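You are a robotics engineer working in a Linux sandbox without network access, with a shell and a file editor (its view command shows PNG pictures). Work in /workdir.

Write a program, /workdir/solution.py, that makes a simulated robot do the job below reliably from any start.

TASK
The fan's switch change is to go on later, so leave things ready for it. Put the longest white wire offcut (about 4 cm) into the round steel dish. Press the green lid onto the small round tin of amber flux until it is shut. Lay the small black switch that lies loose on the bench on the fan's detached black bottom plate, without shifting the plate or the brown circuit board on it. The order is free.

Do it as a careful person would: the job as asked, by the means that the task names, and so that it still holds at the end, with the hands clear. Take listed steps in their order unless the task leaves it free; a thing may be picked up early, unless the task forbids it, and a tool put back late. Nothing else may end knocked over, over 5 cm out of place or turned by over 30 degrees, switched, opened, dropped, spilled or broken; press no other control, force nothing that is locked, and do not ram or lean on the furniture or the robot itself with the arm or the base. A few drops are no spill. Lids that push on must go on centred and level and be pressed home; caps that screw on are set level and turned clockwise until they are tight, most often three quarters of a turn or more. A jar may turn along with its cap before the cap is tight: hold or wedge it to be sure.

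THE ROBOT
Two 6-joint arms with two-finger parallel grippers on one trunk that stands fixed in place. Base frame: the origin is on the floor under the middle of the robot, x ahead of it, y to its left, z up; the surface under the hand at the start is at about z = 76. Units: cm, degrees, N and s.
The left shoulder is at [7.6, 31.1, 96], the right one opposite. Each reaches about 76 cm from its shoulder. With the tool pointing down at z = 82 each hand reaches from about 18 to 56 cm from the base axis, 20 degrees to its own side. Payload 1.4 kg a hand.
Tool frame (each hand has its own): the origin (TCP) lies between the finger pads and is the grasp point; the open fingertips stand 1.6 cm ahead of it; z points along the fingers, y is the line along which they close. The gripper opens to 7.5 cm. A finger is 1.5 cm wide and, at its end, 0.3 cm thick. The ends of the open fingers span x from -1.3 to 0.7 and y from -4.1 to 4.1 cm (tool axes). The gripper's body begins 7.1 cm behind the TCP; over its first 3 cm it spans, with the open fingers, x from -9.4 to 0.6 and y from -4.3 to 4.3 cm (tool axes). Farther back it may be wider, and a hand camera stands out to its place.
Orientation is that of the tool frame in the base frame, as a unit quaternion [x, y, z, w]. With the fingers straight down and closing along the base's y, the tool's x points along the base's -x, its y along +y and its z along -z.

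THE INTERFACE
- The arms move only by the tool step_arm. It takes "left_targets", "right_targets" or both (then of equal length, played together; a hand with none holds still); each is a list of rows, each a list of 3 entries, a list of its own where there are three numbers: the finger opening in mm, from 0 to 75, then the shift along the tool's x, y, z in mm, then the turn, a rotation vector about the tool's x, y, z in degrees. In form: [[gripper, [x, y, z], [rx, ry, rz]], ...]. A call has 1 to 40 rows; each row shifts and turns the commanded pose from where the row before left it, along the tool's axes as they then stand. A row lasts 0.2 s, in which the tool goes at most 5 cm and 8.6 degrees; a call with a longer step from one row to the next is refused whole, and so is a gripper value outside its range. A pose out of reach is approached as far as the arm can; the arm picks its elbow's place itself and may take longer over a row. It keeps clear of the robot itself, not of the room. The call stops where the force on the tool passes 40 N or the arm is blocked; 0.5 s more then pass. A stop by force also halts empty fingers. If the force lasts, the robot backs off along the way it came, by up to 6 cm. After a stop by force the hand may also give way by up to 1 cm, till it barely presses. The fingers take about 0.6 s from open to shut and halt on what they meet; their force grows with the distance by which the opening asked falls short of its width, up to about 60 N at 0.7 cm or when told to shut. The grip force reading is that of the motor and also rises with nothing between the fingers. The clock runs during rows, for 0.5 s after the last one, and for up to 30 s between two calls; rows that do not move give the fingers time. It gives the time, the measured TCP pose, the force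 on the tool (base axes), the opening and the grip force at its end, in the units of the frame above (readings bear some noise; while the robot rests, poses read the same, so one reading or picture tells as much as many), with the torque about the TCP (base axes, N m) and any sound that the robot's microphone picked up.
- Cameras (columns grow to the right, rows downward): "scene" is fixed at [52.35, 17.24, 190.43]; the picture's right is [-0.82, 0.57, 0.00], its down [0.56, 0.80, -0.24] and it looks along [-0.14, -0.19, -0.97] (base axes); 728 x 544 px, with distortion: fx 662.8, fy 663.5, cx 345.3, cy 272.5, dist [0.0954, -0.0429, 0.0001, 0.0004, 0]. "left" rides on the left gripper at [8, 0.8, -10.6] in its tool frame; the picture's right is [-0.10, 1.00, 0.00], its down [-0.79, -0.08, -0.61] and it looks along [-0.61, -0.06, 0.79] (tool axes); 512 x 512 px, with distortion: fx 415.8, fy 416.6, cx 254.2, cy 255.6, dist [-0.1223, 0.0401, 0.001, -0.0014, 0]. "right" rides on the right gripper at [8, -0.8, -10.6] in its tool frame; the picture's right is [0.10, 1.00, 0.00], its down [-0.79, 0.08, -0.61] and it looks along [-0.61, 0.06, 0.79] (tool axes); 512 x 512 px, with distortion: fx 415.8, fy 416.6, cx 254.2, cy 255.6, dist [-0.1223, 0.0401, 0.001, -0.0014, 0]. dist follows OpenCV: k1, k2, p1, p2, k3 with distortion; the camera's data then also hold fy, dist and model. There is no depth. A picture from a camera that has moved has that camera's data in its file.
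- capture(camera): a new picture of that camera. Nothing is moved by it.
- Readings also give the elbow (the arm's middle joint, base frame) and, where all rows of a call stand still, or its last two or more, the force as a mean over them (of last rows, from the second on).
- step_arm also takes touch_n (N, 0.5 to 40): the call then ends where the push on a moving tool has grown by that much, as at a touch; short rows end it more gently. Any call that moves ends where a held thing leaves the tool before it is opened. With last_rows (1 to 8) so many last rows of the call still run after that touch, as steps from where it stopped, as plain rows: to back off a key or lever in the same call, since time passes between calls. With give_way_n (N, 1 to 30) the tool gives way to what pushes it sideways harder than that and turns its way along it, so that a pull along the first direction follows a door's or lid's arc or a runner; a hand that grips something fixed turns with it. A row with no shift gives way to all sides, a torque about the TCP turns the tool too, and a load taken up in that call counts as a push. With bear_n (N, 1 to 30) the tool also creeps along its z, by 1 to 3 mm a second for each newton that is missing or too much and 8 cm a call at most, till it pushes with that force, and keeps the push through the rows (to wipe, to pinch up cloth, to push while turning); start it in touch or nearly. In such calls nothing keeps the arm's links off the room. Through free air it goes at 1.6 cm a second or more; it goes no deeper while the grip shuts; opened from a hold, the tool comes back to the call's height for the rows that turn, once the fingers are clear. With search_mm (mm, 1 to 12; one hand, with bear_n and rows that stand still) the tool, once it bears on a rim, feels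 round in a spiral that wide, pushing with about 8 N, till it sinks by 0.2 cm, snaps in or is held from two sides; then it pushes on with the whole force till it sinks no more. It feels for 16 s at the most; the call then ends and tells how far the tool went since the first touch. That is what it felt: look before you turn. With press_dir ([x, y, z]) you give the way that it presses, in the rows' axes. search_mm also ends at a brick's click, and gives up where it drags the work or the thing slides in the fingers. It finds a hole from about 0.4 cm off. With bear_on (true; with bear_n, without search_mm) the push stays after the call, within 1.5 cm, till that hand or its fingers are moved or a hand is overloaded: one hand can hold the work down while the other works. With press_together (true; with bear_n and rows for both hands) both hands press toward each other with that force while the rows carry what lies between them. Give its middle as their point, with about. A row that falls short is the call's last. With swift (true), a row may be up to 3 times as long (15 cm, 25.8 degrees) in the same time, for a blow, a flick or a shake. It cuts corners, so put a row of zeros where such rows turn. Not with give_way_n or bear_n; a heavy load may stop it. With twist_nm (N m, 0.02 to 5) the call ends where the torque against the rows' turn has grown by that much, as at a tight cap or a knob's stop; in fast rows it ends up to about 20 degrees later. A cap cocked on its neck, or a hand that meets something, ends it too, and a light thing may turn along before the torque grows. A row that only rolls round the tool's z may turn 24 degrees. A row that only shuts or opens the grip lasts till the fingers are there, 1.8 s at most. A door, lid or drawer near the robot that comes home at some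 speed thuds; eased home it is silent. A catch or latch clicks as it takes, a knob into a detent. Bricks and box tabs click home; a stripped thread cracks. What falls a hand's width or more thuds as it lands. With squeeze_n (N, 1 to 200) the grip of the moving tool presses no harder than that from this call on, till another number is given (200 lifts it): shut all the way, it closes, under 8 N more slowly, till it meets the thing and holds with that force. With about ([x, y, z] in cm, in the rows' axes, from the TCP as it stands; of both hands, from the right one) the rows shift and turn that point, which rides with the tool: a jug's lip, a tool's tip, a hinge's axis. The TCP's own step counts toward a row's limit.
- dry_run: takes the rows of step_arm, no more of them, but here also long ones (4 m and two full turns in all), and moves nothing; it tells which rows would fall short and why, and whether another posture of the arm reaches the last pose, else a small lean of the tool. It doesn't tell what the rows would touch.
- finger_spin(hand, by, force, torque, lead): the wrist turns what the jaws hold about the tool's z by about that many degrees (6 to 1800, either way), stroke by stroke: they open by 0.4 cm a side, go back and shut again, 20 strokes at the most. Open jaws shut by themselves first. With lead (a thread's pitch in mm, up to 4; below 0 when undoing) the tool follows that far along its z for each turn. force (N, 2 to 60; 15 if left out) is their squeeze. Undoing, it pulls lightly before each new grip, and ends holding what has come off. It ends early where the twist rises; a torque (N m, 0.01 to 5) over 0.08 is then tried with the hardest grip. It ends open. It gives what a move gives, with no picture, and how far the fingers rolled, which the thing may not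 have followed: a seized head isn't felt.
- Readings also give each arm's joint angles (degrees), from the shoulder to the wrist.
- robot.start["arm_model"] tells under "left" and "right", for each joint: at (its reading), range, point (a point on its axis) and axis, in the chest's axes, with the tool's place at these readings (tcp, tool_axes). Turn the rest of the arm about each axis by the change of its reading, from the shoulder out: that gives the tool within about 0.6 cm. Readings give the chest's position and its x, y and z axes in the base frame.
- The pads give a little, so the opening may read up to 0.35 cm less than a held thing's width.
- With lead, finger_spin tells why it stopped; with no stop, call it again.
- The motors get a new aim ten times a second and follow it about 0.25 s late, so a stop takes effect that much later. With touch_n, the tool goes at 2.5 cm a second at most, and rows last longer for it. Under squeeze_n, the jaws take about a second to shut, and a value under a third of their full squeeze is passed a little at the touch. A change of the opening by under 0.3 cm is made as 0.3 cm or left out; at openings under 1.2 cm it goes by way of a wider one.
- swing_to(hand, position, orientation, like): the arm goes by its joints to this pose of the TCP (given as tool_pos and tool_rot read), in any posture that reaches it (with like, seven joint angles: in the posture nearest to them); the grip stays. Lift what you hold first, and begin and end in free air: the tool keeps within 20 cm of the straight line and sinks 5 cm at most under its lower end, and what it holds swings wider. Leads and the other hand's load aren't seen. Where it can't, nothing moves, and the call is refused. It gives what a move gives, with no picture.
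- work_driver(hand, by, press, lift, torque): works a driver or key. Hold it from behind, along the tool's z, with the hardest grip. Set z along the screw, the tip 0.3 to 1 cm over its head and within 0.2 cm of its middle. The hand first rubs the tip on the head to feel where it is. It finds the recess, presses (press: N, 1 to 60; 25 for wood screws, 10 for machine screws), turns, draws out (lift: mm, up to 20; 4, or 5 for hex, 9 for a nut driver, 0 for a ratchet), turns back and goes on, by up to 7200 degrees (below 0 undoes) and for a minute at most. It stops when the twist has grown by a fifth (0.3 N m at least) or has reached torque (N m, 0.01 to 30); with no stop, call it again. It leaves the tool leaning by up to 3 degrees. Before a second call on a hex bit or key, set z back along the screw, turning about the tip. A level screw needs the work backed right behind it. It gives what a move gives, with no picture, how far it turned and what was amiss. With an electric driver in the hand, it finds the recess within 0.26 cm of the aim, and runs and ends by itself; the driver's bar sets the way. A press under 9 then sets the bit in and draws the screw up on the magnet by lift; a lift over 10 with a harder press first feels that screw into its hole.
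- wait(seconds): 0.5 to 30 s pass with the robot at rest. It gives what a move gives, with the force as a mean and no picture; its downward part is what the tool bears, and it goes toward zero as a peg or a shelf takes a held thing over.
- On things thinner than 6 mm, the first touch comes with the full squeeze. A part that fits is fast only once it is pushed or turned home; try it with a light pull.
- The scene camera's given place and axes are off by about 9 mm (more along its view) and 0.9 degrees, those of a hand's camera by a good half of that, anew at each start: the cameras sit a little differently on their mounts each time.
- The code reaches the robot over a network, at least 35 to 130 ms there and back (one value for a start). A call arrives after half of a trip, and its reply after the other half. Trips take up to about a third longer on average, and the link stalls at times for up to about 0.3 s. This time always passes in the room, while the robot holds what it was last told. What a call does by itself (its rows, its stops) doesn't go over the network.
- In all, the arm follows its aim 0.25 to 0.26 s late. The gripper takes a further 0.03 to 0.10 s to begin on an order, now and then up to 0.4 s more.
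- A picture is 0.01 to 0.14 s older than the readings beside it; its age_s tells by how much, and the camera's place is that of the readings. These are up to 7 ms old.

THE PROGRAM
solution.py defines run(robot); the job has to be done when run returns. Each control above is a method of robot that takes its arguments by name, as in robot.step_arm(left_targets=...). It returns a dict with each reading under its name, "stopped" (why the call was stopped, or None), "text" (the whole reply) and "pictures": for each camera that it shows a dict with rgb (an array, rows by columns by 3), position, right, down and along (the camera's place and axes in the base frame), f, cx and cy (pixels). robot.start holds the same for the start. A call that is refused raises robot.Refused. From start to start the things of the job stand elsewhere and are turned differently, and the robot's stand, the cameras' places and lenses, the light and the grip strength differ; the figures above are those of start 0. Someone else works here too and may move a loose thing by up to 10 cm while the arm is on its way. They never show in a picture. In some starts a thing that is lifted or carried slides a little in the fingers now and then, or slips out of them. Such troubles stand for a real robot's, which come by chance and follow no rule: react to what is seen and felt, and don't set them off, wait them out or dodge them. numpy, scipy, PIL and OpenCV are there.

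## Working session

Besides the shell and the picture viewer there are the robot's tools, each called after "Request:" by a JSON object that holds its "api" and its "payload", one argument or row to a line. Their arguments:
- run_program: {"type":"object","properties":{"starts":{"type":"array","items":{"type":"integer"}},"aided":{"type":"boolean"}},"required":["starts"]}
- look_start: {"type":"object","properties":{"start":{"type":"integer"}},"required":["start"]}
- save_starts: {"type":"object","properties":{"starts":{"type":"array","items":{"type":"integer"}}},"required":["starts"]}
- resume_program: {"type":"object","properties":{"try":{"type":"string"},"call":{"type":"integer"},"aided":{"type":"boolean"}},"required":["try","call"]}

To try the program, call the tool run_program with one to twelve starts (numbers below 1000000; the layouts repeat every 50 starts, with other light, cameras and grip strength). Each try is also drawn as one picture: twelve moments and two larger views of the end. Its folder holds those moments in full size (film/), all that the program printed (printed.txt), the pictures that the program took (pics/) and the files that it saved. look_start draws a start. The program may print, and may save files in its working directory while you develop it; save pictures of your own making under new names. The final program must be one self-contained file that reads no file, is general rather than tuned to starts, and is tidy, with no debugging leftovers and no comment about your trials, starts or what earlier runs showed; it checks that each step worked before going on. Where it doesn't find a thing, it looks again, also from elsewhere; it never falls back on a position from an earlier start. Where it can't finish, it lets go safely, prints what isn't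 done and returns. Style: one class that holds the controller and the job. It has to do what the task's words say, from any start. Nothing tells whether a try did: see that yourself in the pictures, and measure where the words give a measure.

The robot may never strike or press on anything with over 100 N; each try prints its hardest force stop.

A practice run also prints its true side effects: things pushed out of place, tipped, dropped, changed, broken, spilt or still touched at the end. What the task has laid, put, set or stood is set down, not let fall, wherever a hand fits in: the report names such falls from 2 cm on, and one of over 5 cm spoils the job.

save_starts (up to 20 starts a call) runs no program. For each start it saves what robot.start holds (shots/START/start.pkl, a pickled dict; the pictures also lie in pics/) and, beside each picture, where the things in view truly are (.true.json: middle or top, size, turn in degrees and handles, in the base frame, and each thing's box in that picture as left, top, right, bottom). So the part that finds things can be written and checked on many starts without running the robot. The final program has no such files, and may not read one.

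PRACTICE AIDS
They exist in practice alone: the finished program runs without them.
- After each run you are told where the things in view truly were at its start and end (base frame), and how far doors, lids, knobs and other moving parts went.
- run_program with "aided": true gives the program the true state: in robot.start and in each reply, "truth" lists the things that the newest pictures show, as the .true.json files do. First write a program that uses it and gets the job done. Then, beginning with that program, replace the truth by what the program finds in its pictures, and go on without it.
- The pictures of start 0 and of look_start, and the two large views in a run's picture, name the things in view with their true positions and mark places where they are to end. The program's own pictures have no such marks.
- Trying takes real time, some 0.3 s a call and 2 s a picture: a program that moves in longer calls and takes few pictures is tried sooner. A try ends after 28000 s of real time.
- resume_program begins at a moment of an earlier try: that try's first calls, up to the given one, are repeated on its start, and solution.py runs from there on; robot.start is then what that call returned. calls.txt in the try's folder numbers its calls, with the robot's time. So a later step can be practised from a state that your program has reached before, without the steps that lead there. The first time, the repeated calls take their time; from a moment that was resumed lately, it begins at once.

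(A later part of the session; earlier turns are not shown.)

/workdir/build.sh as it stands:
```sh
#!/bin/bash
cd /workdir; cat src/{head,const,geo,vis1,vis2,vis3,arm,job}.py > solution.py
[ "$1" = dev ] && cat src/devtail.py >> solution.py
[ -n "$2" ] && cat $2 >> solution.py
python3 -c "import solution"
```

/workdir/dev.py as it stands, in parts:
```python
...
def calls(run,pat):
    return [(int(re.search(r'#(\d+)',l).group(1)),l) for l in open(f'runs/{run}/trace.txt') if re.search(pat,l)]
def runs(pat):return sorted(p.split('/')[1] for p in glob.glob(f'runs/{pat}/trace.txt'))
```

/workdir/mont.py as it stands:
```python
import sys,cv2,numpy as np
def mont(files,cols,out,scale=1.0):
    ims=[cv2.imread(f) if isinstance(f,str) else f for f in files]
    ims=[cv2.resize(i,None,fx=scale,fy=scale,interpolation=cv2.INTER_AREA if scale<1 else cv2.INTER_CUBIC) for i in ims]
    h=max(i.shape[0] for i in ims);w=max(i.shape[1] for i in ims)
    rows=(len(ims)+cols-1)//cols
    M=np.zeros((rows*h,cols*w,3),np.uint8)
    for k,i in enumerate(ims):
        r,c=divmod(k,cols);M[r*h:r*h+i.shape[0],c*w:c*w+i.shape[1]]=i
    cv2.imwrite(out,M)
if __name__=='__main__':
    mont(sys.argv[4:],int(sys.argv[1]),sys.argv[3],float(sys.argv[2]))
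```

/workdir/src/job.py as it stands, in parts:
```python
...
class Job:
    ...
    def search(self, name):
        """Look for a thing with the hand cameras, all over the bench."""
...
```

```bash
cd /workdir && cat > t74.py <<'EOF'
from dev import *
def vec(s): return np.array([float(x) for x in s.split()])
from collections import defaultdict
D=defaultdict(list)
for run in runs('0*'):
    if int(run[:3])<18: continue
    for i,l in calls(run,r' lower .* -> True'):
        m=re.search(r'lower (\w+) \[([^\]]*)\] (\S+) .*tip \[([^\]]*)\] lag (\S+) w (\S+) F (\S+)',l)
        w=float(m[6]); dz=vec(m[4])[2]-vec(m[2])[2]
        k='lidpick' if w>7 else 'press' if w<0.1 else ('seat' if m[3]=='1.20' else 'liddown') if w>5 else None
        if k: D[k].append((round(dz,2),float(m[7]),float(m[5]),run,i))
for k,v in D.items():
    v.sort(reverse=True); print(k,len(v),np.percentile([x[0] for x in v],[0,10,50,90])); 
    for x in v[:14]: print('    ',*x)
EOF
python3 t74.py
```

```text
lidpick 104 [-0.67  0.11  0.2   0.35]
     2.09 2.2 2.38 039_start157 169
     1.79 1.0 1.51 039_start157 86
     0.98 1.0 0.94 021_start57 109
     0.5 4.9 1.69 023_start62 77
     0.39 4.0 1.32 025_start107 124
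     0.37 4.3 1.12 021_start59 82
     0.36 5.1 1.35 021_start80 116
     0.36 5.0 1.37 027_start69 78
     0.36 4.5 1.37 027_start67 115
     0.35 9.3 1.12 038_start112 94
     0.35 5.3 1.75 024_start7 177
     0.35 5.2 1.41 040_start19 135
     0.34 5.9 1.12 020_start34 69
     0.34 3.5 1.36 039_start19 82
seat 80 [-1.05 -0.67 -0.17  0.59]
     1.55 1.4 1.07 023_start157 96
     1.49 1.7 2.66 040_start7 140
     1.4 2.1 2.05 021_start57 284
     1.36 1.8 0.94 024_start7 196
     1.31 2.1 0.81 025_start107 143
     1.12 0.7 0.86 038_start112 144
     1.09 5.5 2.18 020_start34 217
     0.65 1.4 0.73 026_start107 120
     0.58 9.2 1.14 019_start30 228
     0.33 7.6 0.72 019_start30 579
     0.27 7.4 0.96 019_start30 429
     0.24 8.4 1.01 019_start30 730
     0.21 1.7 1.48 039_start157 250
     0.18 4.0 1.32 037_start112 261
press 100 [-0.93 -0.35  0.07  0.2 ]
     0.35 3.7 1.4 020_start34 368
     0.32 8.3 3.37 040_start7 201
     0.3 9.8 1.35 024_start7 212
     0.3 4.7 1.1 037_start42 185
     0.29 9.3 2.59 021_start57 305
     0.28 5.3 1.08 039_start19 130
     0.27 9.1 3.31 040_start7 164
     0.25 6.8 1.05 018_start38 160
     0.23 10.2 1.29 025_start107 159
     0.23 6.8 1.03 038_start19 83
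     0.2 8.4 1.26 026_start107 136
     0.2 7.4 1.01 036_start19 122
     0.2 7.1 2.01 039_start157 269
     0.2 5.3 1.01 019_start31 248
liddown 22 [-0.36 -0.12  0.15  0.42]
     2.07 7.2 1.8 039_start112 231
     0.66 10.9 0.81 038_start112 279
     0.44 4.2 1.22 020_start34 236
     0.27 5.1 1.39 040_start27 325
     0.26 4.7 1.32 037_start112 338
     0.26 4.7 1.23 040_start27 208
     0.21 3.1 1.26 040_start112 213
     0.2 5.6 1.11 020_start33 101
     0.19 4.0 1.2 019_start33 78
     0.18 5.8 1.05 040_start27 253
     0.16 5.2 1.0 040_start27 163
     0.15 4.0 1.09 019_start30 678
     0.14 4.0 1.16 019_start30 377
     0.1 5.2 1.06 019_start30 528
```

```bash
cd /workdir && ./build.sh dev
```

```text
(no output)
```

Request:
{"api": "run_program", "payload": {
  "starts": [3001,3003,3004,3005,3006,3008,3009,3010,3011,3013,3014,3015],
  "aided": true
}}

```text
start 3001: the program ran to its end; ended at 194 s after 187 calls; force stops 0; side effects: none; picture: runs/041_start3001/film.png
truly, at the start (base frame, cm): white wire offcut middle [42.9, 23.7, 76.2], turned 22.0 degrees; screw dish middle [55.0, 22.0, 78.1], turned -90.0 degrees; flux tin lid middle [41.9, 6.0, 76.4], turned 96.0 degrees; flux tin middle [27.7, -2.1, 76.9], turned 16.0 degrees; new power switch middle [34.6, -23.9, 76.7], turned 133.0 degrees; fan bottom plate middle [60.4, -11.4, 78.7], turned -68.0 degrees; new power switch button middle [33.5, -22.8, 76.4], slid to -0.0 (shut 0.0, open 0.3); torch charging plug middle [28.8, -35.1, 79.7], turned -90.0 degrees; torch slider middle [23.1, -35.5, 79.2], slid to 0.0 (shut 0.0, open 0.7); yellow torch middle [24.9, -35.5, 77.5], turned -90.0 degrees; red meter lead middle [50.3, 40.4, 76.3]; teal cross screwdriver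 middle [64.3, 16.2, 77.4], turned 38.0 degrees; soldering iron switch middle [24.9, -43.5, 80.0], turned to -12.0 degrees (shut -12.0, open 12.0); worn power switch middle [58.9, -21.4, 80.5], turned -118.0 degrees; red battery connector middle [61.1, -12.2, 80.7], turned -68.0 degrees; power strip switch middle [34.0, -43.5, 80.0], turned to 12.0 degrees (shut -12.0, open 12.0)
truly, at the end (base frame, cm): white wire offcut middle [53.9, 22.2, 77.6], turned -11.0 degrees; screw dish middle [55.0, 22.0, 78.1], turned -90.0 degrees; flux tin lid middle [27.7, -2.0, 77.6], turned 102.0 degrees; new power switch middle [55.6, -8.3, 80.7], turned -152.0 degrees; fan bottom plate middle [60.4, -11.4, 78.7], turned -68.0 degrees; soldering iron plug middle [25.3, -50.8, 81.0], turned -90.0 degrees; soldering iron switch middle [24.9, -43.5, 80.0], turned to -12.0 degrees (shut -12.0, open 12.0); power strip plug middle [34.3, -50.8, 81.0], turned -90.0 degrees; power strip switch middle [34.0, -43.5, 80.0], turned to 12.0 degrees (shut -12.0, open 12.0); torch charging plug middle [28.8, -35.1, 79.7], turned -90.0 degrees; torch slider middle [23.1, -35.5, 79.2], slid to 0.0 (shut 0.0, open 0.7); yellow torch middle [24.9, -35.5, 77.5], turned -90.0 degrees; power strip cord middle [44.5, -43.5, 79.0]; red meter lead middle [50.3, 40.4, 76.3]; soldering iron cord middle [36.4, -54.6, 66.2]; charger lead middle [51.5, -36.1, 77.8]
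truly, parts that move: new power switch button slides from 0 (shut) to 3 (open) mm: -0 at the start, -0 to -0 on the way, -0 at the end; torch slider slides from 0 (shut) to 7 (open) mm: 0 at the start, 0 to 0 on the way, 0 at the end; soldering iron switch turns from -12 (shut) to 12 (open) degrees: -12 at the start, -12 to -12 on the way, -12 at the end; power strip switch turns from -12 (shut) to 12 (open) degrees: 12 at the start, 12 to 12 on the way, 12 at the end; voltmeter dial turns from 0 (shut) to 90 (open) degrees: 0 at the start, 0 to 0 on the way, 0 at the end; worn power switch button slides from 0 (shut) to 3 (open) mm: -0 at the start, -0 to -0 on the way, -0 at the end; fan speed slider slides from 0 (shut) to 5 (open) mm: 0 at the start, 0 to 0 on the way, 0 at the end; night lamp slider slides from 0 (shut) to 5 (open) mm: 0 at the start, 0 to 0 on the way, 0 at the end
Done.
[] t 193.9 calls 188 real 197

start 3003: the program ran to its end; ended at 191 s after 179 calls; force stops 0; side effects: none; picture: runs/041_start3003/film.png
truly, at the start (base frame, cm): white wire offcut middle [43.1, 5.4, 76.2], turned 165.0 degrees; screw dish middle [55.0, 27.0, 78.1], turned -90.0 degrees; flux tin lid middle [26.4, -7.2, 76.4], turned -38.0 degrees; flux tin middle [32.0, 21.2, 76.9], turned -120.0 degrees; new power switch middle [37.1, -9.4, 76.7], turned 15.0 degrees; fan bottom plate middle [60.4, -6.4, 78.7], turned -68.0 degrees; new power switch button middle [38.7, -9.0, 76.4], slid to -0.0 (shut 0.0, open 0.3); torch charging plug middle [28.8, -30.1, 79.7], turned -90.0 degrees; torch slider middle [23.1, -30.5, 79.2], slid to 0.0 (shut 0.0, open 0.7); yellow torch middle [24.9, -30.5, 77.5], turned -90.0 degrees; soldering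 iron switch middle [24.9, -38.5, 80.0], turned to -12.0 degrees (shut -12.0, open 12.0); power strip switch middle [34.1, -38.5, 80.0], turned to 12.0 degrees (shut -12.0, open 12.0); teal cross screwdriver middle [64.3, 21.2, 77.4], turned 38.0 degrees; worn power switch button middle [58.1, -17.8, 80.7], slid to -0.0 (shut 0.0, open 0.3); worn power switch middle [58.9, -16.4, 80.5], turned -118.0 degrees; red battery connector middle [61.1, -7.2, 80.7], turned -68.0 degrees
truly, at the end (base frame, cm): white wire offcut middle [54.1, 27.2, 77.6], turned 176.0 degrees; screw dish middle [55.0, 27.0, 78.1], turned -90.0 degrees; flux tin lid middle [32.1, 21.2, 77.6], turned 6.0 degrees; flux tin middle [32.1, 21.2, 76.9], turned -118.0 degrees; new power switch middle [55.0, -3.8, 80.7], turned 30.0 degrees; fan bottom plate middle [60.4, -6.4, 78.7], turned -68.0 degrees; soldering iron plug middle [25.3, -45.8, 81.0], turned -90.0 degrees; power strip plug middle [34.3, -45.8, 81.0], turned -90.0 degrees; soldering iron switch middle [24.9, -38.5, 80.0], turned to -12.0 degrees (shut -12.0, open 12.0); power strip switch middle [34.1, -38.5, 80.0], turned to 12.0 degrees (shut -12.0, open 12.0); torch charging plug middle [28.8, -30.1, 79.7], turned -90.0 degrees; torch slider middle [23.1, -30.5, 79.2], slid to 0.0 (shut 0.0, open 0.7); yellow torch middle [24.9, -30.5, 77.5], turned -90.0 degrees; power strip cord middle [44.5, -38.5, 79.0]; red meter lead middle [50.3, 45.4, 76.3]; soldering iron cord middle [36.4, -49.6, 66.2]
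truly, parts that move: new power switch button slides from 0 (shut) to 3 (open) mm: -0 at the start, -0 to -0 on the way, -0 at the end; torch slider slides from 0 (shut) to 7 (open) mm: 0 at the start, 0 to 0 on the way, 0 at the end; soldering iron switch turns from -12 (shut) to 12 (open) degrees: -12 at the start, -12 to -12 on the way, -12 at the end; power strip switch turns from -12 (shut) to 12 (open) degrees: 12 at the start, 12 to 12 on the way, 12 at the end; worn power switch button slides from 0 (shut) to 3 (open) mm: -0 at the start, -0 to -0 on the way, -0 at the end; fan speed slider slides from 0 (shut) to 5 (open) mm: 0 at the start, 0 to 0 on the way, 0 at the end; night lamp slider slides from 0 (shut) to 5 (open) mm: 0 at the start, 0 to 0 on the way, 0 at the end
Done.
["10:the wire isn't where it was"] t 190.8 calls 180 real 199

start 3004: the program ran to its end; ended at 184 s after 177 calls; force stops 0; side effects: none; picture: runs/041_start3004/film.png
truly, at the start (base frame, cm): white wire offcut middle [36.5, 5.1, 76.2], turned 66.0 degrees; screw dish middle [55.0, 22.0, 78.1], turned -90.0 degrees; flux tin lid middle [37.3, -1.2, 76.4], turned -94.0 degrees; flux tin middle [37.5, 12.8, 76.9], turned 112.0 degrees; new power switch middle [30.4, -4.3, 76.7], turned -113.0 degrees; fan bottom plate middle [60.4, -11.4, 78.7], turned -68.0 degrees; new power switch button middle [29.8, -5.8, 76.4], slid to -0.0 (shut 0.0, open 0.3); torch charging plug middle [28.8, -35.1, 79.7], turned -90.0 degrees; torch slider middle [23.1, -35.5, 79.2], slid to 0.0 (shut 0.0, open 0.7); yellow torch middle [24.9, -35.5, 77.5], turned -90.0 degrees; worn power switch button middle [58.1, -22.8, 80.7], slid to -0.0 (shut 0.0, open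 0.3); worn power switch middle [58.9, -21.4, 80.5], turned -118.0 degrees; red battery connector middle [61.1, -12.2, 80.7], turned -68.0 degrees; red battery wire middle [62.3, -11.0, 81.5]; power strip switch middle [34.0, -43.5, 80.0], turned to 12.0 degrees (shut -12.0, open 12.0); black battery wire middle [61.1, -8.9, 79.6]
truly, at the end (base frame, cm): white wire offcut middle [54.0, 22.4, 77.6], turned 166.0 degrees; screw dish middle [55.0, 22.0, 78.1], turned -90.0 degrees; flux tin lid middle [37.5, 12.8, 77.6], turned -78.0 degrees; flux tin middle [37.5, 12.8, 76.9], turned 112.0 degrees; new power switch middle [55.9, -8.3, 80.7], turned -151.0 degrees; fan bottom plate middle [60.4, -11.4, 78.7], turned -68.0 degrees; soldering iron plug middle [25.3, -50.8, 81.0], turned -90.0 degrees; soldering iron switch middle [24.9, -43.5, 80.0], turned to -12.0 degrees (shut -12.0, open 12.0); power strip plug middle [34.3, -50.8, 81.0], turned -90.0 degrees; power strip switch middle [34.0, -43.5, 80.0], turned to 12.0 degrees (shut -12.0, open 12.0); torch charging plug middle [28.8, -35.1, 79.7], turned -90.0 degrees; torch slider middle [23.1, -35.5, 79.2], slid to 0.0 (shut 0.0, open 0.7); yellow torch middle [24.9, -35.5, 77.5], turned -90.0 degrees; power strip cord middle [44.5, -43.5, 79.0]; red meter lead middle [50.3, 40.4, 76.3]; charger lead middle [51.5, -36.1, 77.8]
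truly, parts that move: new power switch button slides from 0 (shut) to 3 (open) mm: -0 at the start, -0 to 0.3 on the way, -0 at the end; torch slider slides from 0 (shut) to 7 (open) mm: 0 at the start, 0 to 0 on the way, 0 at the end; worn power switch button slides from 0 (shut) to 3 (open) mm: -0 at the start, -0 to -0 on the way, -0 at the end; power strip switch turns from -12 (shut) to 12 (open) degrees: 12 at the start, 12 to 12 on the way, 12 at the end; night lamp slider slides from 0 (shut) to 5 (open) mm: 0 at the start, 0 to 0 on the way, 0 at the end; soldering iron switch turns from -12 (shut) to 12 (open) degrees: -12 at the start, -12 to -12 on the way, -12 at the end
Done.
[] t 184.4 calls 178 real 198

start 3005: the program ran to its end; ended at 186 s after 186 calls; force stops 0; side effects: none; picture: runs/041_start3005/film.png
truly, at the start (base frame, cm): white wire offcut middle [49.7, 21.5, 76.2], turned 131.0 degrees; screw dish middle [60.0, 27.0, 78.1], turned -90.0 degrees; flux tin lid middle [35.1, -14.2, 76.4], turned 58.0 degrees; flux tin middle [32.1, 24.2, 76.9], turned -53.0 degrees; new power switch middle [48.0, -18.7, 76.7], turned 152.0 degrees; fan bottom plate middle [65.4, -6.4, 78.7], turned -68.0 degrees; torch slider middle [28.1, -30.5, 79.2], slid to 0.0 (shut 0.0, open 0.7); torch charging plug middle [33.8, -30.1, 79.7], turned -90.0 degrees; yellow torch middle [29.9, -30.5, 77.5], turned -90.0 degrees; new power switch button middle [46.6, -18.0, 76.4], slid to -0.0 (shut 0.0, open 0.3); soldering iron switch middle [29.9, -38.5, 80.0], turned to -12.0 degrees (shut -12.0, open 12.0); power strip switch middle [39.1, -38.5, 80.0], turned to 12.0 degrees (shut -12.0, open 12.0); red meter lead middle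 [55.3, 45.4, 76.3]; soldering iron plug middle [30.3, -45.8, 81.0], turned -90.0 degrees; worn power switch button middle [63.1, -17.8, 80.7], slid to -0.0 (shut 0.0, open 0.3); power strip cord middle [49.5, -38.5, 79.0]
truly, at the end (base frame, cm): white wire offcut middle [59.1, 27.4, 77.6], turned 174.0 degrees; screw dish middle [60.0, 27.0, 78.1], turned -90.0 degrees; flux tin lid middle [32.1, 24.2, 77.6], turned 102.0 degrees; flux tin middle [32.1, 24.2, 76.9], turned -53.0 degrees; new power switch middle [60.0, -3.6, 80.7], turned -160.0 degrees; fan bottom plate middle [65.4, -6.4, 78.7], turned -68.0 degrees; soldering iron plug middle [30.3, -45.8, 81.0], turned -90.0 degrees; soldering iron switch middle [29.9, -38.5, 80.0], turned to -12.0 degrees (shut -12.0, open 12.0); power strip plug middle [39.3, -45.8, 81.0], turned -90.0 degrees; power strip switch middle [39.1, -38.5, 80.0], turned to 12.0 degrees (shut -12.0, open 12.0); torch slider middle [28.1, -30.5, 79.2], slid to 0.0 (shut 0.0, open 0.7); torch charging plug middle [33.8, -30.1, 79.7], turned -90.0 degrees; yellow torch middle [29.9, -30.5, 77.5], turned -90.0 degrees; power strip cord middle [49.5, -38.5, 79.0]; soldering iron cord middle [41.4, -49.6, 66.2]; red meter lead middle [55.3, 45.4, 76.3]
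truly, parts that move: torch slider slides from 0 (shut) to 7 (open) mm: 0 at the start, 0 to 0 on the way, 0 at the end; new power switch button slides from 0 (shut) to 3 (open) mm: -0 at the start, -0 to -0 on the way, -0 at the end; soldering iron switch turns from -12 (shut) to 12 (open) degrees: -12 at the start, -12 to -12 on the way, -12 at the end; power strip switch turns from -12 (shut) to 12 (open) degrees: 12 at the start, 12 to 12 on the way, 12 at the end; worn power switch button slides from 0 (shut) to 3 (open) mm: -0 at the start, -0 to -0 on the way, -0 at the end; fan speed slider slides from 0 (shut) to 5 (open) mm: 0 at the start, 0 to 0 on the way, 0 at the end; night lamp slider slides from 0 (shut) to 5 (open) mm: 0 at the start, 0 to 0 on the way, 0 at the end
Done.
[] t 186.3 calls 187 real 191

start 3006: the program ran to its end; ended at 206 s after 187 calls; force stops 0; side effects: none; picture: runs/041_start3006/film.png
truly, at the start (base frame, cm): white wire offcut middle [44.6, 23.9, 76.2], turned -127.0 degrees; screw dish middle [55.0, 27.0, 78.1], turned -90.0 degrees; flux tin lid middle [23.9, -6.9, 76.4], turned -44.0 degrees; flux tin middle [35.5, 9.3, 76.9], turned 51.0 degrees; new power switch middle [36.6, -6.7, 76.7], turned 120.0 degrees; fan bottom plate middle [60.4, -6.4, 78.7], turned -68.0 degrees; new power switch button middle [35.8, -5.3, 76.4], slid to -0.0 (shut 0.0, open 0.3); torch charging plug middle [28.8, -30.1, 79.7], turned -90.0 degrees; yellow torch middle [24.9, -30.5, 77.5], turned -90.0 degrees; teal cross screwdriver middle [64.3, 21.2, 77.4], turned 38.0 degrees; red meter lead middle [50.3, 45.4, 76.3]; soldering iron switch middle [24.9, -38.5, 80.0], turned to -12.0 degrees (shut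 -12.0, open 12.0); worn power switch button middle [58.1, -17.8, 80.7], slid to -0.0 (shut 0.0, open 0.3); worn power switch middle [58.9, -16.4, 80.5], turned -118.0 degrees; power strip switch middle [34.0, -38.5, 80.0], turned to 12.0 degrees (shut -12.0, open 12.0); red battery connector middle [61.1, -7.2, 80.7], turned -68.0 degrees
truly, at the end (base frame, cm): white wire offcut middle [53.9, 26.9, 77.6], turned 174.0 degrees; screw dish middle [55.0, 27.0, 78.1], turned -90.0 degrees; flux tin lid middle [35.5, 9.3, 77.6], turned -15.0 degrees; new power switch middle [55.2, -3.4, 80.7], turned 28.0 degrees; fan bottom plate middle [60.4, -6.4, 78.7], turned -68.0 degrees; soldering iron plug middle [25.3, -45.8, 81.0], turned -90.0 degrees; power strip plug middle [34.3, -45.8, 81.0], turned -90.0 degrees; soldering iron switch middle [24.9, -38.5, 80.0], turned to -12.0 degrees (shut -12.0, open 12.0); power strip switch middle [34.0, -38.5, 80.0], turned to 12.0 degrees (shut -12.0, open 12.0); torch charging plug middle [28.8, -30.1, 79.7], turned -90.0 degrees; torch slider middle [23.1, -30.5, 79.2], slid to 0.0 (shut 0.0, open 0.7); yellow torch middle [24.9, -30.5, 77.5], turned -90.0 degrees; power strip cord middle [44.5, -38.5, 79.0]; red meter lead middle [50.3, 45.4, 76.3]; soldering iron cord middle [36.4, -49.6, 66.2]; charger lead middle [51.5, -31.1, 77.8]
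truly, parts that move: new power switch button slides from 0 (shut) to 3 (open) mm: -0 at the start, -0 to -0 on the way, -0 at the end; soldering iron switch turns from -12 (shut) to 12 (open) degrees: -12 at the start, -12 to -12 on the way, -12 at the end; worn power switch button slides from 0 (shut) to 3 (open) mm: -0 at the start, -0 to -0 on the way, -0 at the end; power strip switch turns from -12 (shut) to 12 (open) degrees: 12 at the start, 12 to 12 on the way, 12 at the end; torch slider slides from 0 (shut) to 7 (open) mm: 0 at the start, 0 to 0 on the way, 0 at the end; fan speed slider slides from 0 (shut) to 5 (open) mm: 0 at the start, 0 to 0 on the way, 0 at the end; night lamp slider slides from 0 (shut) to 5 (open) mm: 0 at the start, 0 to 0 on the way, 0 at the end
Done.
["12:the wire isn't where it was"] t 206.3 calls 188 real 215

start 3008: the program ran to its end; ended at 218 s after 208 calls; force stops 0; side effects: none; picture: runs/041_start3008/film.png
truly, at the start (base frame, cm): white wire offcut middle [37.9, 16.5, 76.2], turned 38.0 degrees; screw dish middle [55.0, 22.0, 78.1], turned -90.0 degrees; flux tin lid middle [38.1, -20.7, 76.4], turned -6.0 degrees; flux tin middle [31.3, 6.7, 76.9], turned -155.0 degrees; new power switch middle [35.5, -12.5, 76.7], turned 169.0 degrees; fan bottom plate middle [60.4, -11.4, 78.7], turned -68.0 degrees; new power switch button middle [33.9, -12.1, 76.4], slid to -0.0 (shut 0.0, open 0.3); red meter lead middle [50.3, 40.4, 76.3]; worn power switch button middle [58.1, -22.8, 80.7], slid to -0.0 (shut 0.0, open 0.3); worn power switch middle [58.9, -21.4, 80.5], turned -118.0 degrees; red battery connector middle [61.1, -12.2, 80.7], turned -68.0 degrees; red battery wire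 middle [62.3, -11.0, 81.5]; black battery wire middle [61.1, -8.9, 79.6]; fan control board middle [61.9, -17.9, 80.7], turned -118.0 degrees; black meter lead middle [52.5, 58.3, 76.3]; power strip switch middle [34.0, -43.5, 80.0], turned to 12.0 degrees (shut -12.0, open 12.0)
truly, at the end (base frame, cm): white wire offcut middle [54.3, 22.5, 77.6], turned -8.0 degrees; screw dish middle [55.0, 22.0, 78.1], turned -90.0 degrees; flux tin lid middle [31.3, 6.7, 77.6], turned 34.0 degrees; new power switch middle [56.0, -8.1, 80.7], turned -153.0 degrees; fan bottom plate middle [60.4, -11.4, 78.7], turned -68.0 degrees; soldering iron plug middle [25.3, -50.8, 81.0], turned -90.0 degrees; soldering iron switch middle [24.9, -43.5, 80.0], turned to -12.0 degrees (shut -12.0, open 12.0); power strip plug middle [34.3, -50.8, 81.0], turned -90.0 degrees; power strip switch middle [34.0, -43.5, 80.0], turned to 12.0 degrees (shut -12.0, open 12.0); torch charging plug middle [28.8, -35.1, 79.7], turned -90.0 degrees; torch slider middle [23.1, -35.5, 79.2], slid to 0.0 (shut 0.0, open 0.7); yellow torch middle [24.9, -35.5, 77.5], turned -90.0 degrees; power strip cord middle [44.5, -43.5, 79.0]; red meter lead middle [50.3, 40.4, 76.3]; soldering iron cord middle [36.4, -54.6, 66.2]; charger lead middle [51.5, -36.1, 77.8]
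truly, parts that move: new power switch button slides from 0 (shut) to 3 (open) mm: -0 at the start, -0 to -0 on the way, -0 at the end; worn power switch button slides from 0 (shut) to 3 (open) mm: -0 at the start, -0 to -0 on the way, -0 at the end; power strip switch turns from -12 (shut) to 12 (open) degrees: 12 at the start, 12 to 12 on the way, 12 at the end; soldering iron switch turns from -12 (shut) to 12 (open) degrees: -12 at the start, -12 to -12 on the way, -12 at the end; voltmeter dial turns from 0 (shut) to 90 (open) degrees: 0 at the start, 0 to 0 on the way, 0 at the end; torch slider slides from 0 (shut) to 7 (open) mm: 0 at the start, 0 to 0 on the way, 0 at the end; fan speed slider slides from 0 (shut) to 5 (open) mm: 0 at the start, 0 to 0 on the way, 0 at the end; night lamp slider slides from 0 (shut) to 5 (open) mm: 0 at the start, 0 to 0 on the way, 0 at the end
Done.
["54:the switch isn't where it was"] t 217.9 calls 209 real 232

start 3009: the program ran to its end; ended at 191 s after 167 calls; force stops 0; side effects: none; picture: runs/041_start3009/film.png
truly, at the start (base frame, cm): white wire offcut middle [45.9, 12.1, 76.2], turned -80.0 degrees; screw dish middle [55.0, 17.0, 78.1], turned -90.0 degrees; flux tin lid middle [30.7, -11.7, 76.4], turned -54.0 degrees; flux tin middle [30.2, 3.7, 76.9], turned 115.0 degrees; new power switch middle [44.6, -29.5, 76.7], turned 32.0 degrees; fan bottom plate middle [60.4, -16.4, 78.7], turned -68.0 degrees; new power switch button middle [45.9, -28.7, 76.4], slid to -0.0 (shut 0.0, open 0.3); red meter lead middle [50.3, 35.4, 76.3]; black meter lead middle [52.5, 53.3, 76.3]; yellow torch middle [24.9, -40.5, 77.5], turned -90.0 degrees; red battery connector middle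 [61.1, -17.2, 80.7], turned -68.0 degrees; worn power switch button middle [58.1, -27.8, 80.7], slid to -0.0 (shut 0.0, open 0.3); worn power switch middle [58.9, -26.4, 80.5], turned -118.0 degrees; black battery wire middle [61.1, -13.9, 79.6]; red battery wire middle [62.3, -16.0, 81.5]; voltmeter dial middle [58.6, 45.0, 79.3], turned to 0.0 degrees (shut 0.0, open 90.0)
truly, at the end (base frame, cm): white wire offcut middle [54.2, 17.5, 77.6], turned -17.0 degrees; screw dish middle [55.0, 17.0, 78.1], turned -90.0 degrees; flux tin lid middle [30.2, 3.7, 77.6], turned -47.0 degrees; flux tin middle [30.2, 3.7, 76.9], turned 115.0 degrees; new power switch middle [55.3, -13.1, 80.7], turned 22.0 degrees; fan bottom plate middle [60.4, -16.4, 78.7], turned -68.0 degrees; soldering iron switch middle [24.9, -48.5, 80.0], turned to -12.0 degrees (shut -12.0, open 12.0); soldering iron plug middle [25.3, -55.8, 81.0], turned -90.0 degrees; torch charging plug middle [28.8, -40.1, 79.7], turned -90.0 degrees; power strip switch middle [34.0, -48.5, 80.0], turned to 12.0 degrees (shut -12.0, open 12.0); torch slider middle [23.1, -40.5, 79.2], slid to 0.0 (shut 0.0, open 0.7); power strip plug middle [34.3, -55.8, 81.0], turned -90.0 degrees; yellow torch middle [24.9, -40.5, 77.5], turned -90.0 degrees; power strip cord middle [44.5, -48.5, 79.0]; charger lead middle [51.5, -41.1, 77.8]; red meter lead middle [50.3, 35.4, 76.3]
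truly, parts that move: new power switch button slides from 0 (shut) to 3 (open) mm: -0 at the start, -0 to -0 on the way, -0 at the end; worn power switch button slides from 0 (shut) to 3 (open) mm: -0 at the start, -0 to -0 on the way, -0 at the end; voltmeter dial turns from 0 (shut) to 90 (open) degrees: 0 at the start, 0 to 0 on the way, 0 at the end; power strip switch turns from -12 (shut) to 12 (open) degrees: 12 at the start, 12 to 12 on the way, 12 at the end; torch slider slides from 0 (shut) to 7 (open) mm: 0 at the start, 0 to 0 on the way, 0 at the end; fan speed slider slides from 0 (shut) to 5 (open) mm: 0 at the start, 0 to 0 on the way, 0 at the end; night lamp slider slides from 0 (shut) to 5 (open) mm: 0 at the start, 0 to 0 on the way, 0 at the end; soldering iron switch turns from -12 (shut) to 12 (open) degrees: -12 at the start, -12 to -12 on the way, -12 at the end
Done.
[] t 190.7 calls 168 real 193

start 3010: the program ran to its end; ended at 177 s after 175 calls; force stops 0; side effects: none; picture: runs/041_start3010/film.png
truly, at the start (base frame, cm): white wire offcut middle [38.8, 19.1, 76.2], turned 11.0 degrees; screw dish middle [55.0, 27.0, 78.1], turned -90.0 degrees; flux tin lid middle [27.5, 1.6, 76.4], turned -122.0 degrees; flux tin middle [32.0, 18.8, 76.9], turned -90.0 degrees; new power switch middle [36.7, -6.3, 76.7], turned -109.0 degrees; fan bottom plate middle [60.4, -6.4, 78.7], turned -68.0 degrees; new power switch button middle [36.2, -7.8, 76.4], slid to -0.0 (shut 0.0, open 0.3); torch charging plug middle [28.8, -30.1, 79.7], turned -90.0 degrees; torch slider middle [23.1, -30.5, 79.2], slid to 0.0 (shut 0.0, open 0.7); yellow torch middle [24.9, -30.5, 77.5], turned -90.0 degrees; soldering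 iron switch middle [24.9, -38.5, 80.0], turned to -12.0 degrees (shut -12.0, open 12.0); worn power switch button middle [58.1, -17.8, 80.7], slid to -0.0 (shut 0.0, open 0.3); worn power switch middle [58.9, -16.4, 80.5], turned -118.0 degrees; red battery connector middle [61.1, -7.2, 80.7], turned -68.0 degrees; power strip switch middle [34.0, -38.5, 80.0], turned to 12.0 degrees (shut -12.0, open 12.0); black battery wire middle [61.1, -3.9, 79.6]
truly, at the end (base frame, cm): white wire offcut middle [54.0, 27.6, 77.6], turned -1.0 degrees; screw dish middle [55.0, 27.0, 78.1], turned -90.0 degrees; flux tin lid middle [32.0, 18.8, 77.6], turned -88.0 degrees; flux tin middle [32.0, 18.8, 76.9], turned -89.0 degrees; new power switch middle [56.5, -3.1, 80.7], turned -147.0 degrees; fan bottom plate middle [60.4, -6.4, 78.7], turned -68.0 degrees; soldering iron plug middle [25.3, -45.8, 81.0], turned -90.0 degrees; power strip plug middle [34.3, -45.8, 81.0], turned -90.0 degrees; soldering iron switch middle [24.9, -38.5, 80.0], turned to -12.0 degrees (shut -12.0, open 12.0); power strip switch middle [34.0, -38.5, 80.0], turned to 12.0 degrees (shut -12.0, open 12.0); torch slider middle [23.1, -30.5, 79.2], slid to 0.0 (shut 0.0, open 0.7); torch charging plug middle [28.8, -30.1, 79.7], turned -90.0 degrees; yellow torch middle [24.9, -30.5, 77.5], turned -90.0 degrees; power strip cord middle [44.5, -38.5, 79.0]; red meter lead middle [50.3, 45.4, 76.3]; soldering iron cord middle [36.4, -49.6, 66.2]
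truly, parts that move: new power switch button slides from 0 (shut) to 3 (open) mm: -0 at the start, -0 to -0 on the way, -0 at the end; torch slider slides from 0 (shut) to 7 (open) mm: 0 at the start, 0 to 0 on the way, 0 at the end; soldering iron switch turns from -12 (shut) to 12 (open) degrees: -12 at the start, -12 to -12 on the way, -12 at the end; worn power switch button slides from 0 (shut) to 3 (open) mm: -0 at the start, -0 to -0 on the way, -0 at the end; power strip switch turns from -12 (shut) to 12 (open) degrees: 12 at the start, 12 to 12 on the way, 12 at the end; night lamp slider slides from 0 (shut) to 5 (open) mm: 0 at the start, 0 to 0 on the way, 0 at the end
Done.
[] t 177.3 calls 176 real 187

start 3011: the program ran to its end; ended at 187 s after 170 calls; force stops 0; side effects: none; picture: runs/041_start3011/film.png
truly, at the start (base frame, cm): white wire offcut middle [39.7, 16.9, 76.2], turned -147.0 degrees; screw dish middle [55.0, 22.0, 78.1], turned -90.0 degrees; flux tin lid middle [30.3, -14.8, 76.4], turned -31.0 degrees; flux tin middle [39.5, 7.8, 76.9], turned -131.0 degrees; new power switch middle [36.1, -5.5, 76.7], turned -56.0 degrees; fan bottom plate middle [60.4, -11.4, 78.7], turned -68.0 degrees; new power switch button middle [37.0, -6.8, 76.4], slid to -0.0 (shut 0.0, open 0.3); torch charging plug middle [28.8, -35.1, 79.7], turned -90.0 degrees; torch slider middle [23.1, -35.5, 79.2], slid to 0.0 (shut 0.0, open 0.7); yellow torch middle [24.9, -35.5, 77.5], turned -90.0 degrees; red battery connector middle [61.1, -12.2, 80.7], turned -68.0 degrees; worn power switch button middle [58.1, -22.8, 80.7], slid to -0.0 (shut 0.0, open 0.3); worn power switch middle [58.9, -21.4, 80.5], turned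 -118.0 degrees; black battery wire middle [61.1, -8.9, 79.6]; red battery wire middle [62.3, -11.0, 81.5]; red meter lead middle [50.3, 40.4, 76.3]
truly, at the end (base frame, cm): white wire offcut middle [54.4, 22.3, 77.6], turned 173.0 degrees; screw dish middle [55.0, 22.0, 78.1], turned -90.0 degrees; flux tin lid middle [39.5, 7.8, 77.6], turned -5.0 degrees; flux tin middle [39.5, 7.8, 76.9], turned -131.0 degrees; new power switch middle [55.2, -8.6, 80.7], turned 27.0 degrees; fan bottom plate middle [60.4, -11.4, 78.7], turned -68.0 degrees; soldering iron plug middle [25.3, -50.8, 81.0], turned -90.0 degrees; soldering iron switch middle [24.9, -43.5, 80.0], turned to -12.0 degrees (shut -12.0, open 12.0); power strip plug middle [34.3, -50.8, 81.0], turned -90.0 degrees; power strip switch middle [34.0, -43.5, 80.0], turned to 12.0 degrees (shut -12.0, open 12.0); torch charging plug middle [28.8, -35.1, 79.7], turned -90.0 degrees; torch slider middle [23.1, -35.5, 79.2], slid to 0.0 (shut 0.0, open 0.7); yellow torch middle [24.9, -35.5, 77.5], turned -90.0 degrees; power strip cord middle [44.5, -43.5, 79.0]; red meter lead middle [50.3, 40.4, 76.3]; charger lead middle [51.5, -36.1, 77.8]
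truly, parts that move: new power switch button slides from 0 (shut) to 3 (open) mm: -0 at the start, -0 to -0 on the way, -0 at the end; torch slider slides from 0 (shut) to 7 (open) mm: 0 at the start, 0 to 0 on the way, 0 at the end; worn power switch button slides from 0 (shut) to 3 (open) mm: -0 at the start, -0 to -0 on the way, -0 at the end; voltmeter dial turns from 0 (shut) to 90 (open) degrees: 0 at the start, 0 to 0 on the way, 0 at the end; soldering iron switch turns from -12 (shut) to 12 (open) degrees: -12 at the start, -12 to -12 on the way, -12 at the end; power strip switch turns from -12 (shut) to 12 (open) degrees: 12 at the start, 12 to 12 on the way, 12 at the end; night lamp slider slides from 0 (shut) to 5 (open) mm: 0 at the start, 0 to 0 on the way, 0 at the end
Done.
[] t 186.8 calls 171 real 188

start 3013: the program ran to its end; ended at 223 s after 200 calls; force stops 0; side effects: none; picture: runs/041_start3013/film.png
truly, at the start (base frame, cm): white wire offcut middle [35.2, 8.7, 76.2], turned 78.0 degrees; screw dish middle [55.0, 17.0, 78.1], turned -90.0 degrees; flux tin lid middle [32.4, -20.1, 76.4], turned -64.0 degrees; flux tin middle [36.3, -4.8, 76.9], turned 28.0 degrees; new power switch middle [44.5, -16.9, 76.7], turned -30.0 degrees; fan bottom plate middle [60.4, -16.4, 78.7], turned -68.0 degrees; new power switch button middle [45.9, -17.7, 76.4], slid to -0.0 (shut 0.0, open 0.3); worn power switch button middle [58.1, -27.8, 80.7], slid to -0.0 (shut 0.0, open 0.3); worn power switch middle [58.9, -26.4, 80.5], turned -118.0 degrees; power strip switch middle [34.0, -48.5, 80.0], turned to 12.0 degrees (shut -12.0, open 12.0); fan speed slider middle [60.5, -26.9, 81.2], slid to 0.0 (shut 0.0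, open 0.5); red battery connector middle [61.1, -17.2, 80.7], turned -68.0 degrees; soldering iron switch middle [24.9, -48.5, 80.0], turned to -12.0 degrees (shut -12.0, open 12.0); charger lead middle [51.5, -41.1, 77.8]; fan control board middle [61.9, -22.9, 80.7], turned -118.0 degrees; red battery wire middle [62.3, -16.0, 81.5]
truly, at the end (base frame, cm): white wire offcut middle [54.6, 17.1, 77.6], turned 166.0 degrees; screw dish middle [55.0, 17.0, 78.1], turned -90.0 degrees; flux tin lid middle [36.2, -4.9, 77.6], turned -48.0 degrees; new power switch middle [55.6, -13.3, 80.7], turned 5.0 degrees; fan bottom plate middle [60.4, -16.4, 78.7], turned -68.0 degrees; soldering iron switch middle [24.9, -48.5, 80.0], turned to -12.0 degrees (shut -12.0, open 12.0); soldering iron plug middle [25.3, -55.8, 81.0], turned -90.0 degrees; torch charging plug middle [28.8, -40.1, 79.7], turned -90.0 degrees; power strip switch middle [34.0, -48.5, 80.0], turned to 12.0 degrees (shut -12.0, open 12.0); torch slider middle [23.1, -40.5, 79.2], slid to 0.0 (shut 0.0, open 0.7); power strip plug middle [34.3, -55.8, 81.0], turned -90.0 degrees; yellow torch middle [24.9, -40.5, 77.5], turned -90.0 degrees; power strip cord middle [44.5, -48.5, 79.0]; charger lead middle [51.5, -41.1, 77.8]; red meter lead middle [50.3, 35.4, 76.3]; soldering iron cord middle [36.4, -59.6, 66.2]
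truly, parts that move: new power switch button slides from 0 (shut) to 3 (open) mm: -0 at the start, -0 to 2.5 on the way, -0 at the end; worn power switch button slides from 0 (shut) to 3 (open) mm: -0 at the start, -0 to -0 on the way, -0 at the end; power strip switch turns from -12 (shut) to 12 (open) degrees: 12 at the start, 12 to 12 on the way, 12 at the end; fan speed slider slides from 0 (shut) to 5 (open) mm: 0 at the start, 0 to 0 on the way, 0 at the end; soldering iron switch turns from -12 (shut) to 12 (open) degrees: -12 at the start, -12 to -12 on the way, -12 at the end; torch slider slides from 0 (shut) to 7 (open) mm: 0 at the start, 0 to 0 on the way, 0 at the end; night lamp slider slides from 0 (shut) to 5 (open) mm: 0 at the start, 0 to 0 on the way, 0 at the end
Done.
["12:the wire isn't where it was"] t 222.6 calls 201 real 228

start 3014: the program ran to its end; ended at 174 s after 167 calls; force stops 0; side effects: none; picture: runs/041_start3014/film.png
truly, at the start (base frame, cm): white wire offcut middle [35.8, 13.4, 76.2], turned -40.0 degrees; screw dish middle [55.0, 22.0, 78.1], turned -90.0 degrees; flux tin lid middle [26.8, -13.5, 76.4], turned 171.0 degrees; flux tin middle [32.8, -3.7, 76.9], turned -55.0 degrees; new power switch middle [42.0, -11.6, 76.7], turned 164.0 degrees; fan bottom plate middle [60.4, -11.4, 78.7], turned -68.0 degrees; new power switch button middle [40.4, -11.2, 76.4], slid to -0.0 (shut 0.0, open 0.3); yellow torch middle [24.9, -35.5, 77.5], turned -90.0 degrees; worn power switch button middle [58.1, -22.8, 80.7], slid to -0.0 (shut 0.0, open 0.3); worn power switch middle [58.9, -21.4, 80.5], turned -118.0 degrees; power strip switch middle [34.0, -43.5, 80.0], turned to 12.0 degrees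 (shut -12.0, open 12.0); soldering iron switch middle [24.9, -43.5, 80.0], turned to -12.0 degrees (shut -12.0, open 12.0); fan speed slider middle [60.5, -21.9, 81.2], slid to 0.0 (shut 0.0, open 0.5); red battery connector middle [61.1, -12.2, 80.7], turned -68.0 degrees; red battery wire middle [62.3, -11.0, 81.5]; fan control board middle [61.9, -17.9, 80.7], turned -118.0 degrees
truly, at the end (base frame, cm): white wire offcut middle [54.1, 22.5, 77.6], turned -10.0 degrees; screw dish middle [55.0, 22.0, 78.1], turned -90.0 degrees; flux tin lid middle [32.8, -3.7, 77.6], turned 171.0 degrees; new power switch middle [55.5, -8.6, 80.7], turned -152.0 degrees; fan bottom plate middle [60.4, -11.4, 78.7], turned -68.0 degrees; soldering iron plug middle [25.3, -50.8, 81.0], turned -90.0 degrees; soldering iron switch middle [24.9, -43.5, 80.0], turned to -12.0 degrees (shut -12.0, open 12.0); power strip plug middle [34.3, -50.8, 81.0], turned -90.0 degrees; power strip switch middle [34.0, -43.5, 80.0], turned to 12.0 degrees (shut -12.0, open 12.0); torch charging plug middle [28.8, -35.1, 79.7], turned -90.0 degrees; torch slider middle [23.1, -35.5, 79.2], slid to 0.0 (shut 0.0, open 0.7); yellow torch middle [24.9, -35.5, 77.5], turned -90.0 degrees; power strip cord middle [44.5, -43.5, 79.0]; red meter lead middle [50.3, 40.4, 76.3]; charger lead middle [51.5, -36.1, 77.8]; soldering iron cord middle [36.4, -54.6, 66.2]
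truly, parts that move: new power switch button slides from 0 (shut) to 3 (open) mm: -0 at the start, -0 to 0.1 on the way, -0 at the end; worn power switch button slides from 0 (shut) to 3 (open) mm: -0 at the start, -0 to -0 on the way, -0 at the end; power strip switch turns from -12 (shut) to 12 (open) degrees: 12 at the start, 12 to 12 on the way, 12 at the end; soldering iron switch turns from -12 (shut) to 12 (open) degrees: -12 at the start, -12 to -12 on the way, -12 at the end; fan speed slider slides from 0 (shut) to 5 (open) mm: 0 at the start, 0 to 0 on the way, 0 at the end; torch slider slides from 0 (shut) to 7 (open) mm: 0 at the start, 0 to 0 on the way, 0 at the end; night lamp slider slides from 0 (shut) to 5 (open) mm: 0 at the start, 0 to 0 on the way, 0 at the end
Done.
[] t 174.1 calls 168 real 183

start 3015: the program ran to its end; ended at 253 s after 219 calls; force stops 0; side effects: none; picture: runs/041_start3015/film.png
truly, at the start (base frame, cm): white wire offcut middle [47.1, -1.5, 76.2], turned 120.0 degrees; screw dish middle [60.0, 22.0, 78.1], turned -90.0 degrees; flux tin lid middle [32.7, -5.1, 76.4], turned -169.0 degrees; flux tin middle [46.8, 9.3, 76.9], turned 20.0 degrees; new power switch middle [33.7, -18.6, 76.7], turned -162.0 degrees; fan bottom plate middle [65.4, -11.4, 78.7], turned -68.0 degrees; new power switch button middle [32.2, -19.1, 76.4], slid to -0.0 (shut 0.0, open 0.3); torch charging plug middle [33.8, -35.1, 79.7], turned -90.0 degrees; torch slider middle [28.1, -35.5, 79.2], slid to 0.0 (shut 0.0, open 0.7); yellow torch middle [29.9, -35.5, 77.5], turned -90.0 degrees; soldering iron switch middle [29.9, -43.5, 80.0], turned to -12.0 degrees (shut -12.0, open 12.0); power strip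 switch middle [39.0, -43.5, 80.0], turned to 12.0 degrees (shut -12.0, open 12.0); worn power switch button middle [63.1, -22.8, 80.7], slid to -0.0 (shut 0.0, open 0.3); worn power switch middle [63.9, -21.4, 80.5], turned -118.0 degrees; red battery connector middle [66.1, -12.2, 80.7], turned -68.0 degrees; black battery wire middle [66.1, -8.9, 79.6]
truly, at the end (base frame, cm): white wire offcut middle [58.9, 22.6, 77.6], turned 169.0 degrees; screw dish middle [60.0, 22.0, 78.1], turned -90.0 degrees; flux tin lid middle [46.7, 9.3, 77.6], turned -148.0 degrees; new power switch middle [61.0, -8.1, 80.7], turned -156.0 degrees; fan bottom plate middle [65.4, -11.4, 78.7], turned -68.0 degrees; soldering iron plug middle [30.3, -50.8, 81.0], turned -90.0 degrees; soldering iron switch middle [29.9, -43.5, 80.0], turned to -12.0 degrees (shut -12.0, open 12.0); power strip plug middle [39.3, -50.8, 81.0], turned -90.0 degrees; torch slider middle [28.1, -35.5, 79.2], slid to 0.0 (shut 0.0, open 0.7); power strip switch middle [39.0, -43.5, 80.0], turned to 12.0 degrees (shut -12.0, open 12.0); torch charging plug middle [33.8, -35.1, 79.7], turned -90.0 degrees; yellow torch middle [29.9, -35.5, 77.5], turned -90.0 degrees; power strip cord middle [49.5, -43.5, 79.0]; soldering iron cord middle [41.4, -54.6, 66.2]; red meter lead middle [55.3, 40.4, 76.3]; charger lead middle [56.5, -36.1, 77.8]
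truly, parts that move: new power switch button slides from 0 (shut) to 3 (open) mm: -0 at the start, -0 to -0 on the way, -0 at the end; torch slider slides from 0 (shut) to 7 (open) mm: 0 at the start, 0 to 0 on the way, 0 at the end; soldering iron switch turns from -12 (shut) to 12 (open) degrees: -12 at the start, -12 to -12 on the way, -12 at the end; power strip switch turns from -12 (shut) to 12 (open) degrees: 12 at the start, 12 to 12 on the way, 12 at the end; worn power switch button slides from 0 (shut) to 3 (open) mm: -0 at the start, -0 to -0 on the way, -0 at the end; voltmeter dial turns from 0 (shut) to 90 (open) degrees: 0 at the start, 0 to 0 on the way, 0 at the end; night lamp slider slides from 0 (shut) to 5 (open) mm: 0 at the start, 0 to 0 on the way, 0 at the end
Done.
["10:the wire isn't where it was", "16:the switch isn't where it was", "151:the switch isn't where it was"] t 252.7 calls 220 real 251
```

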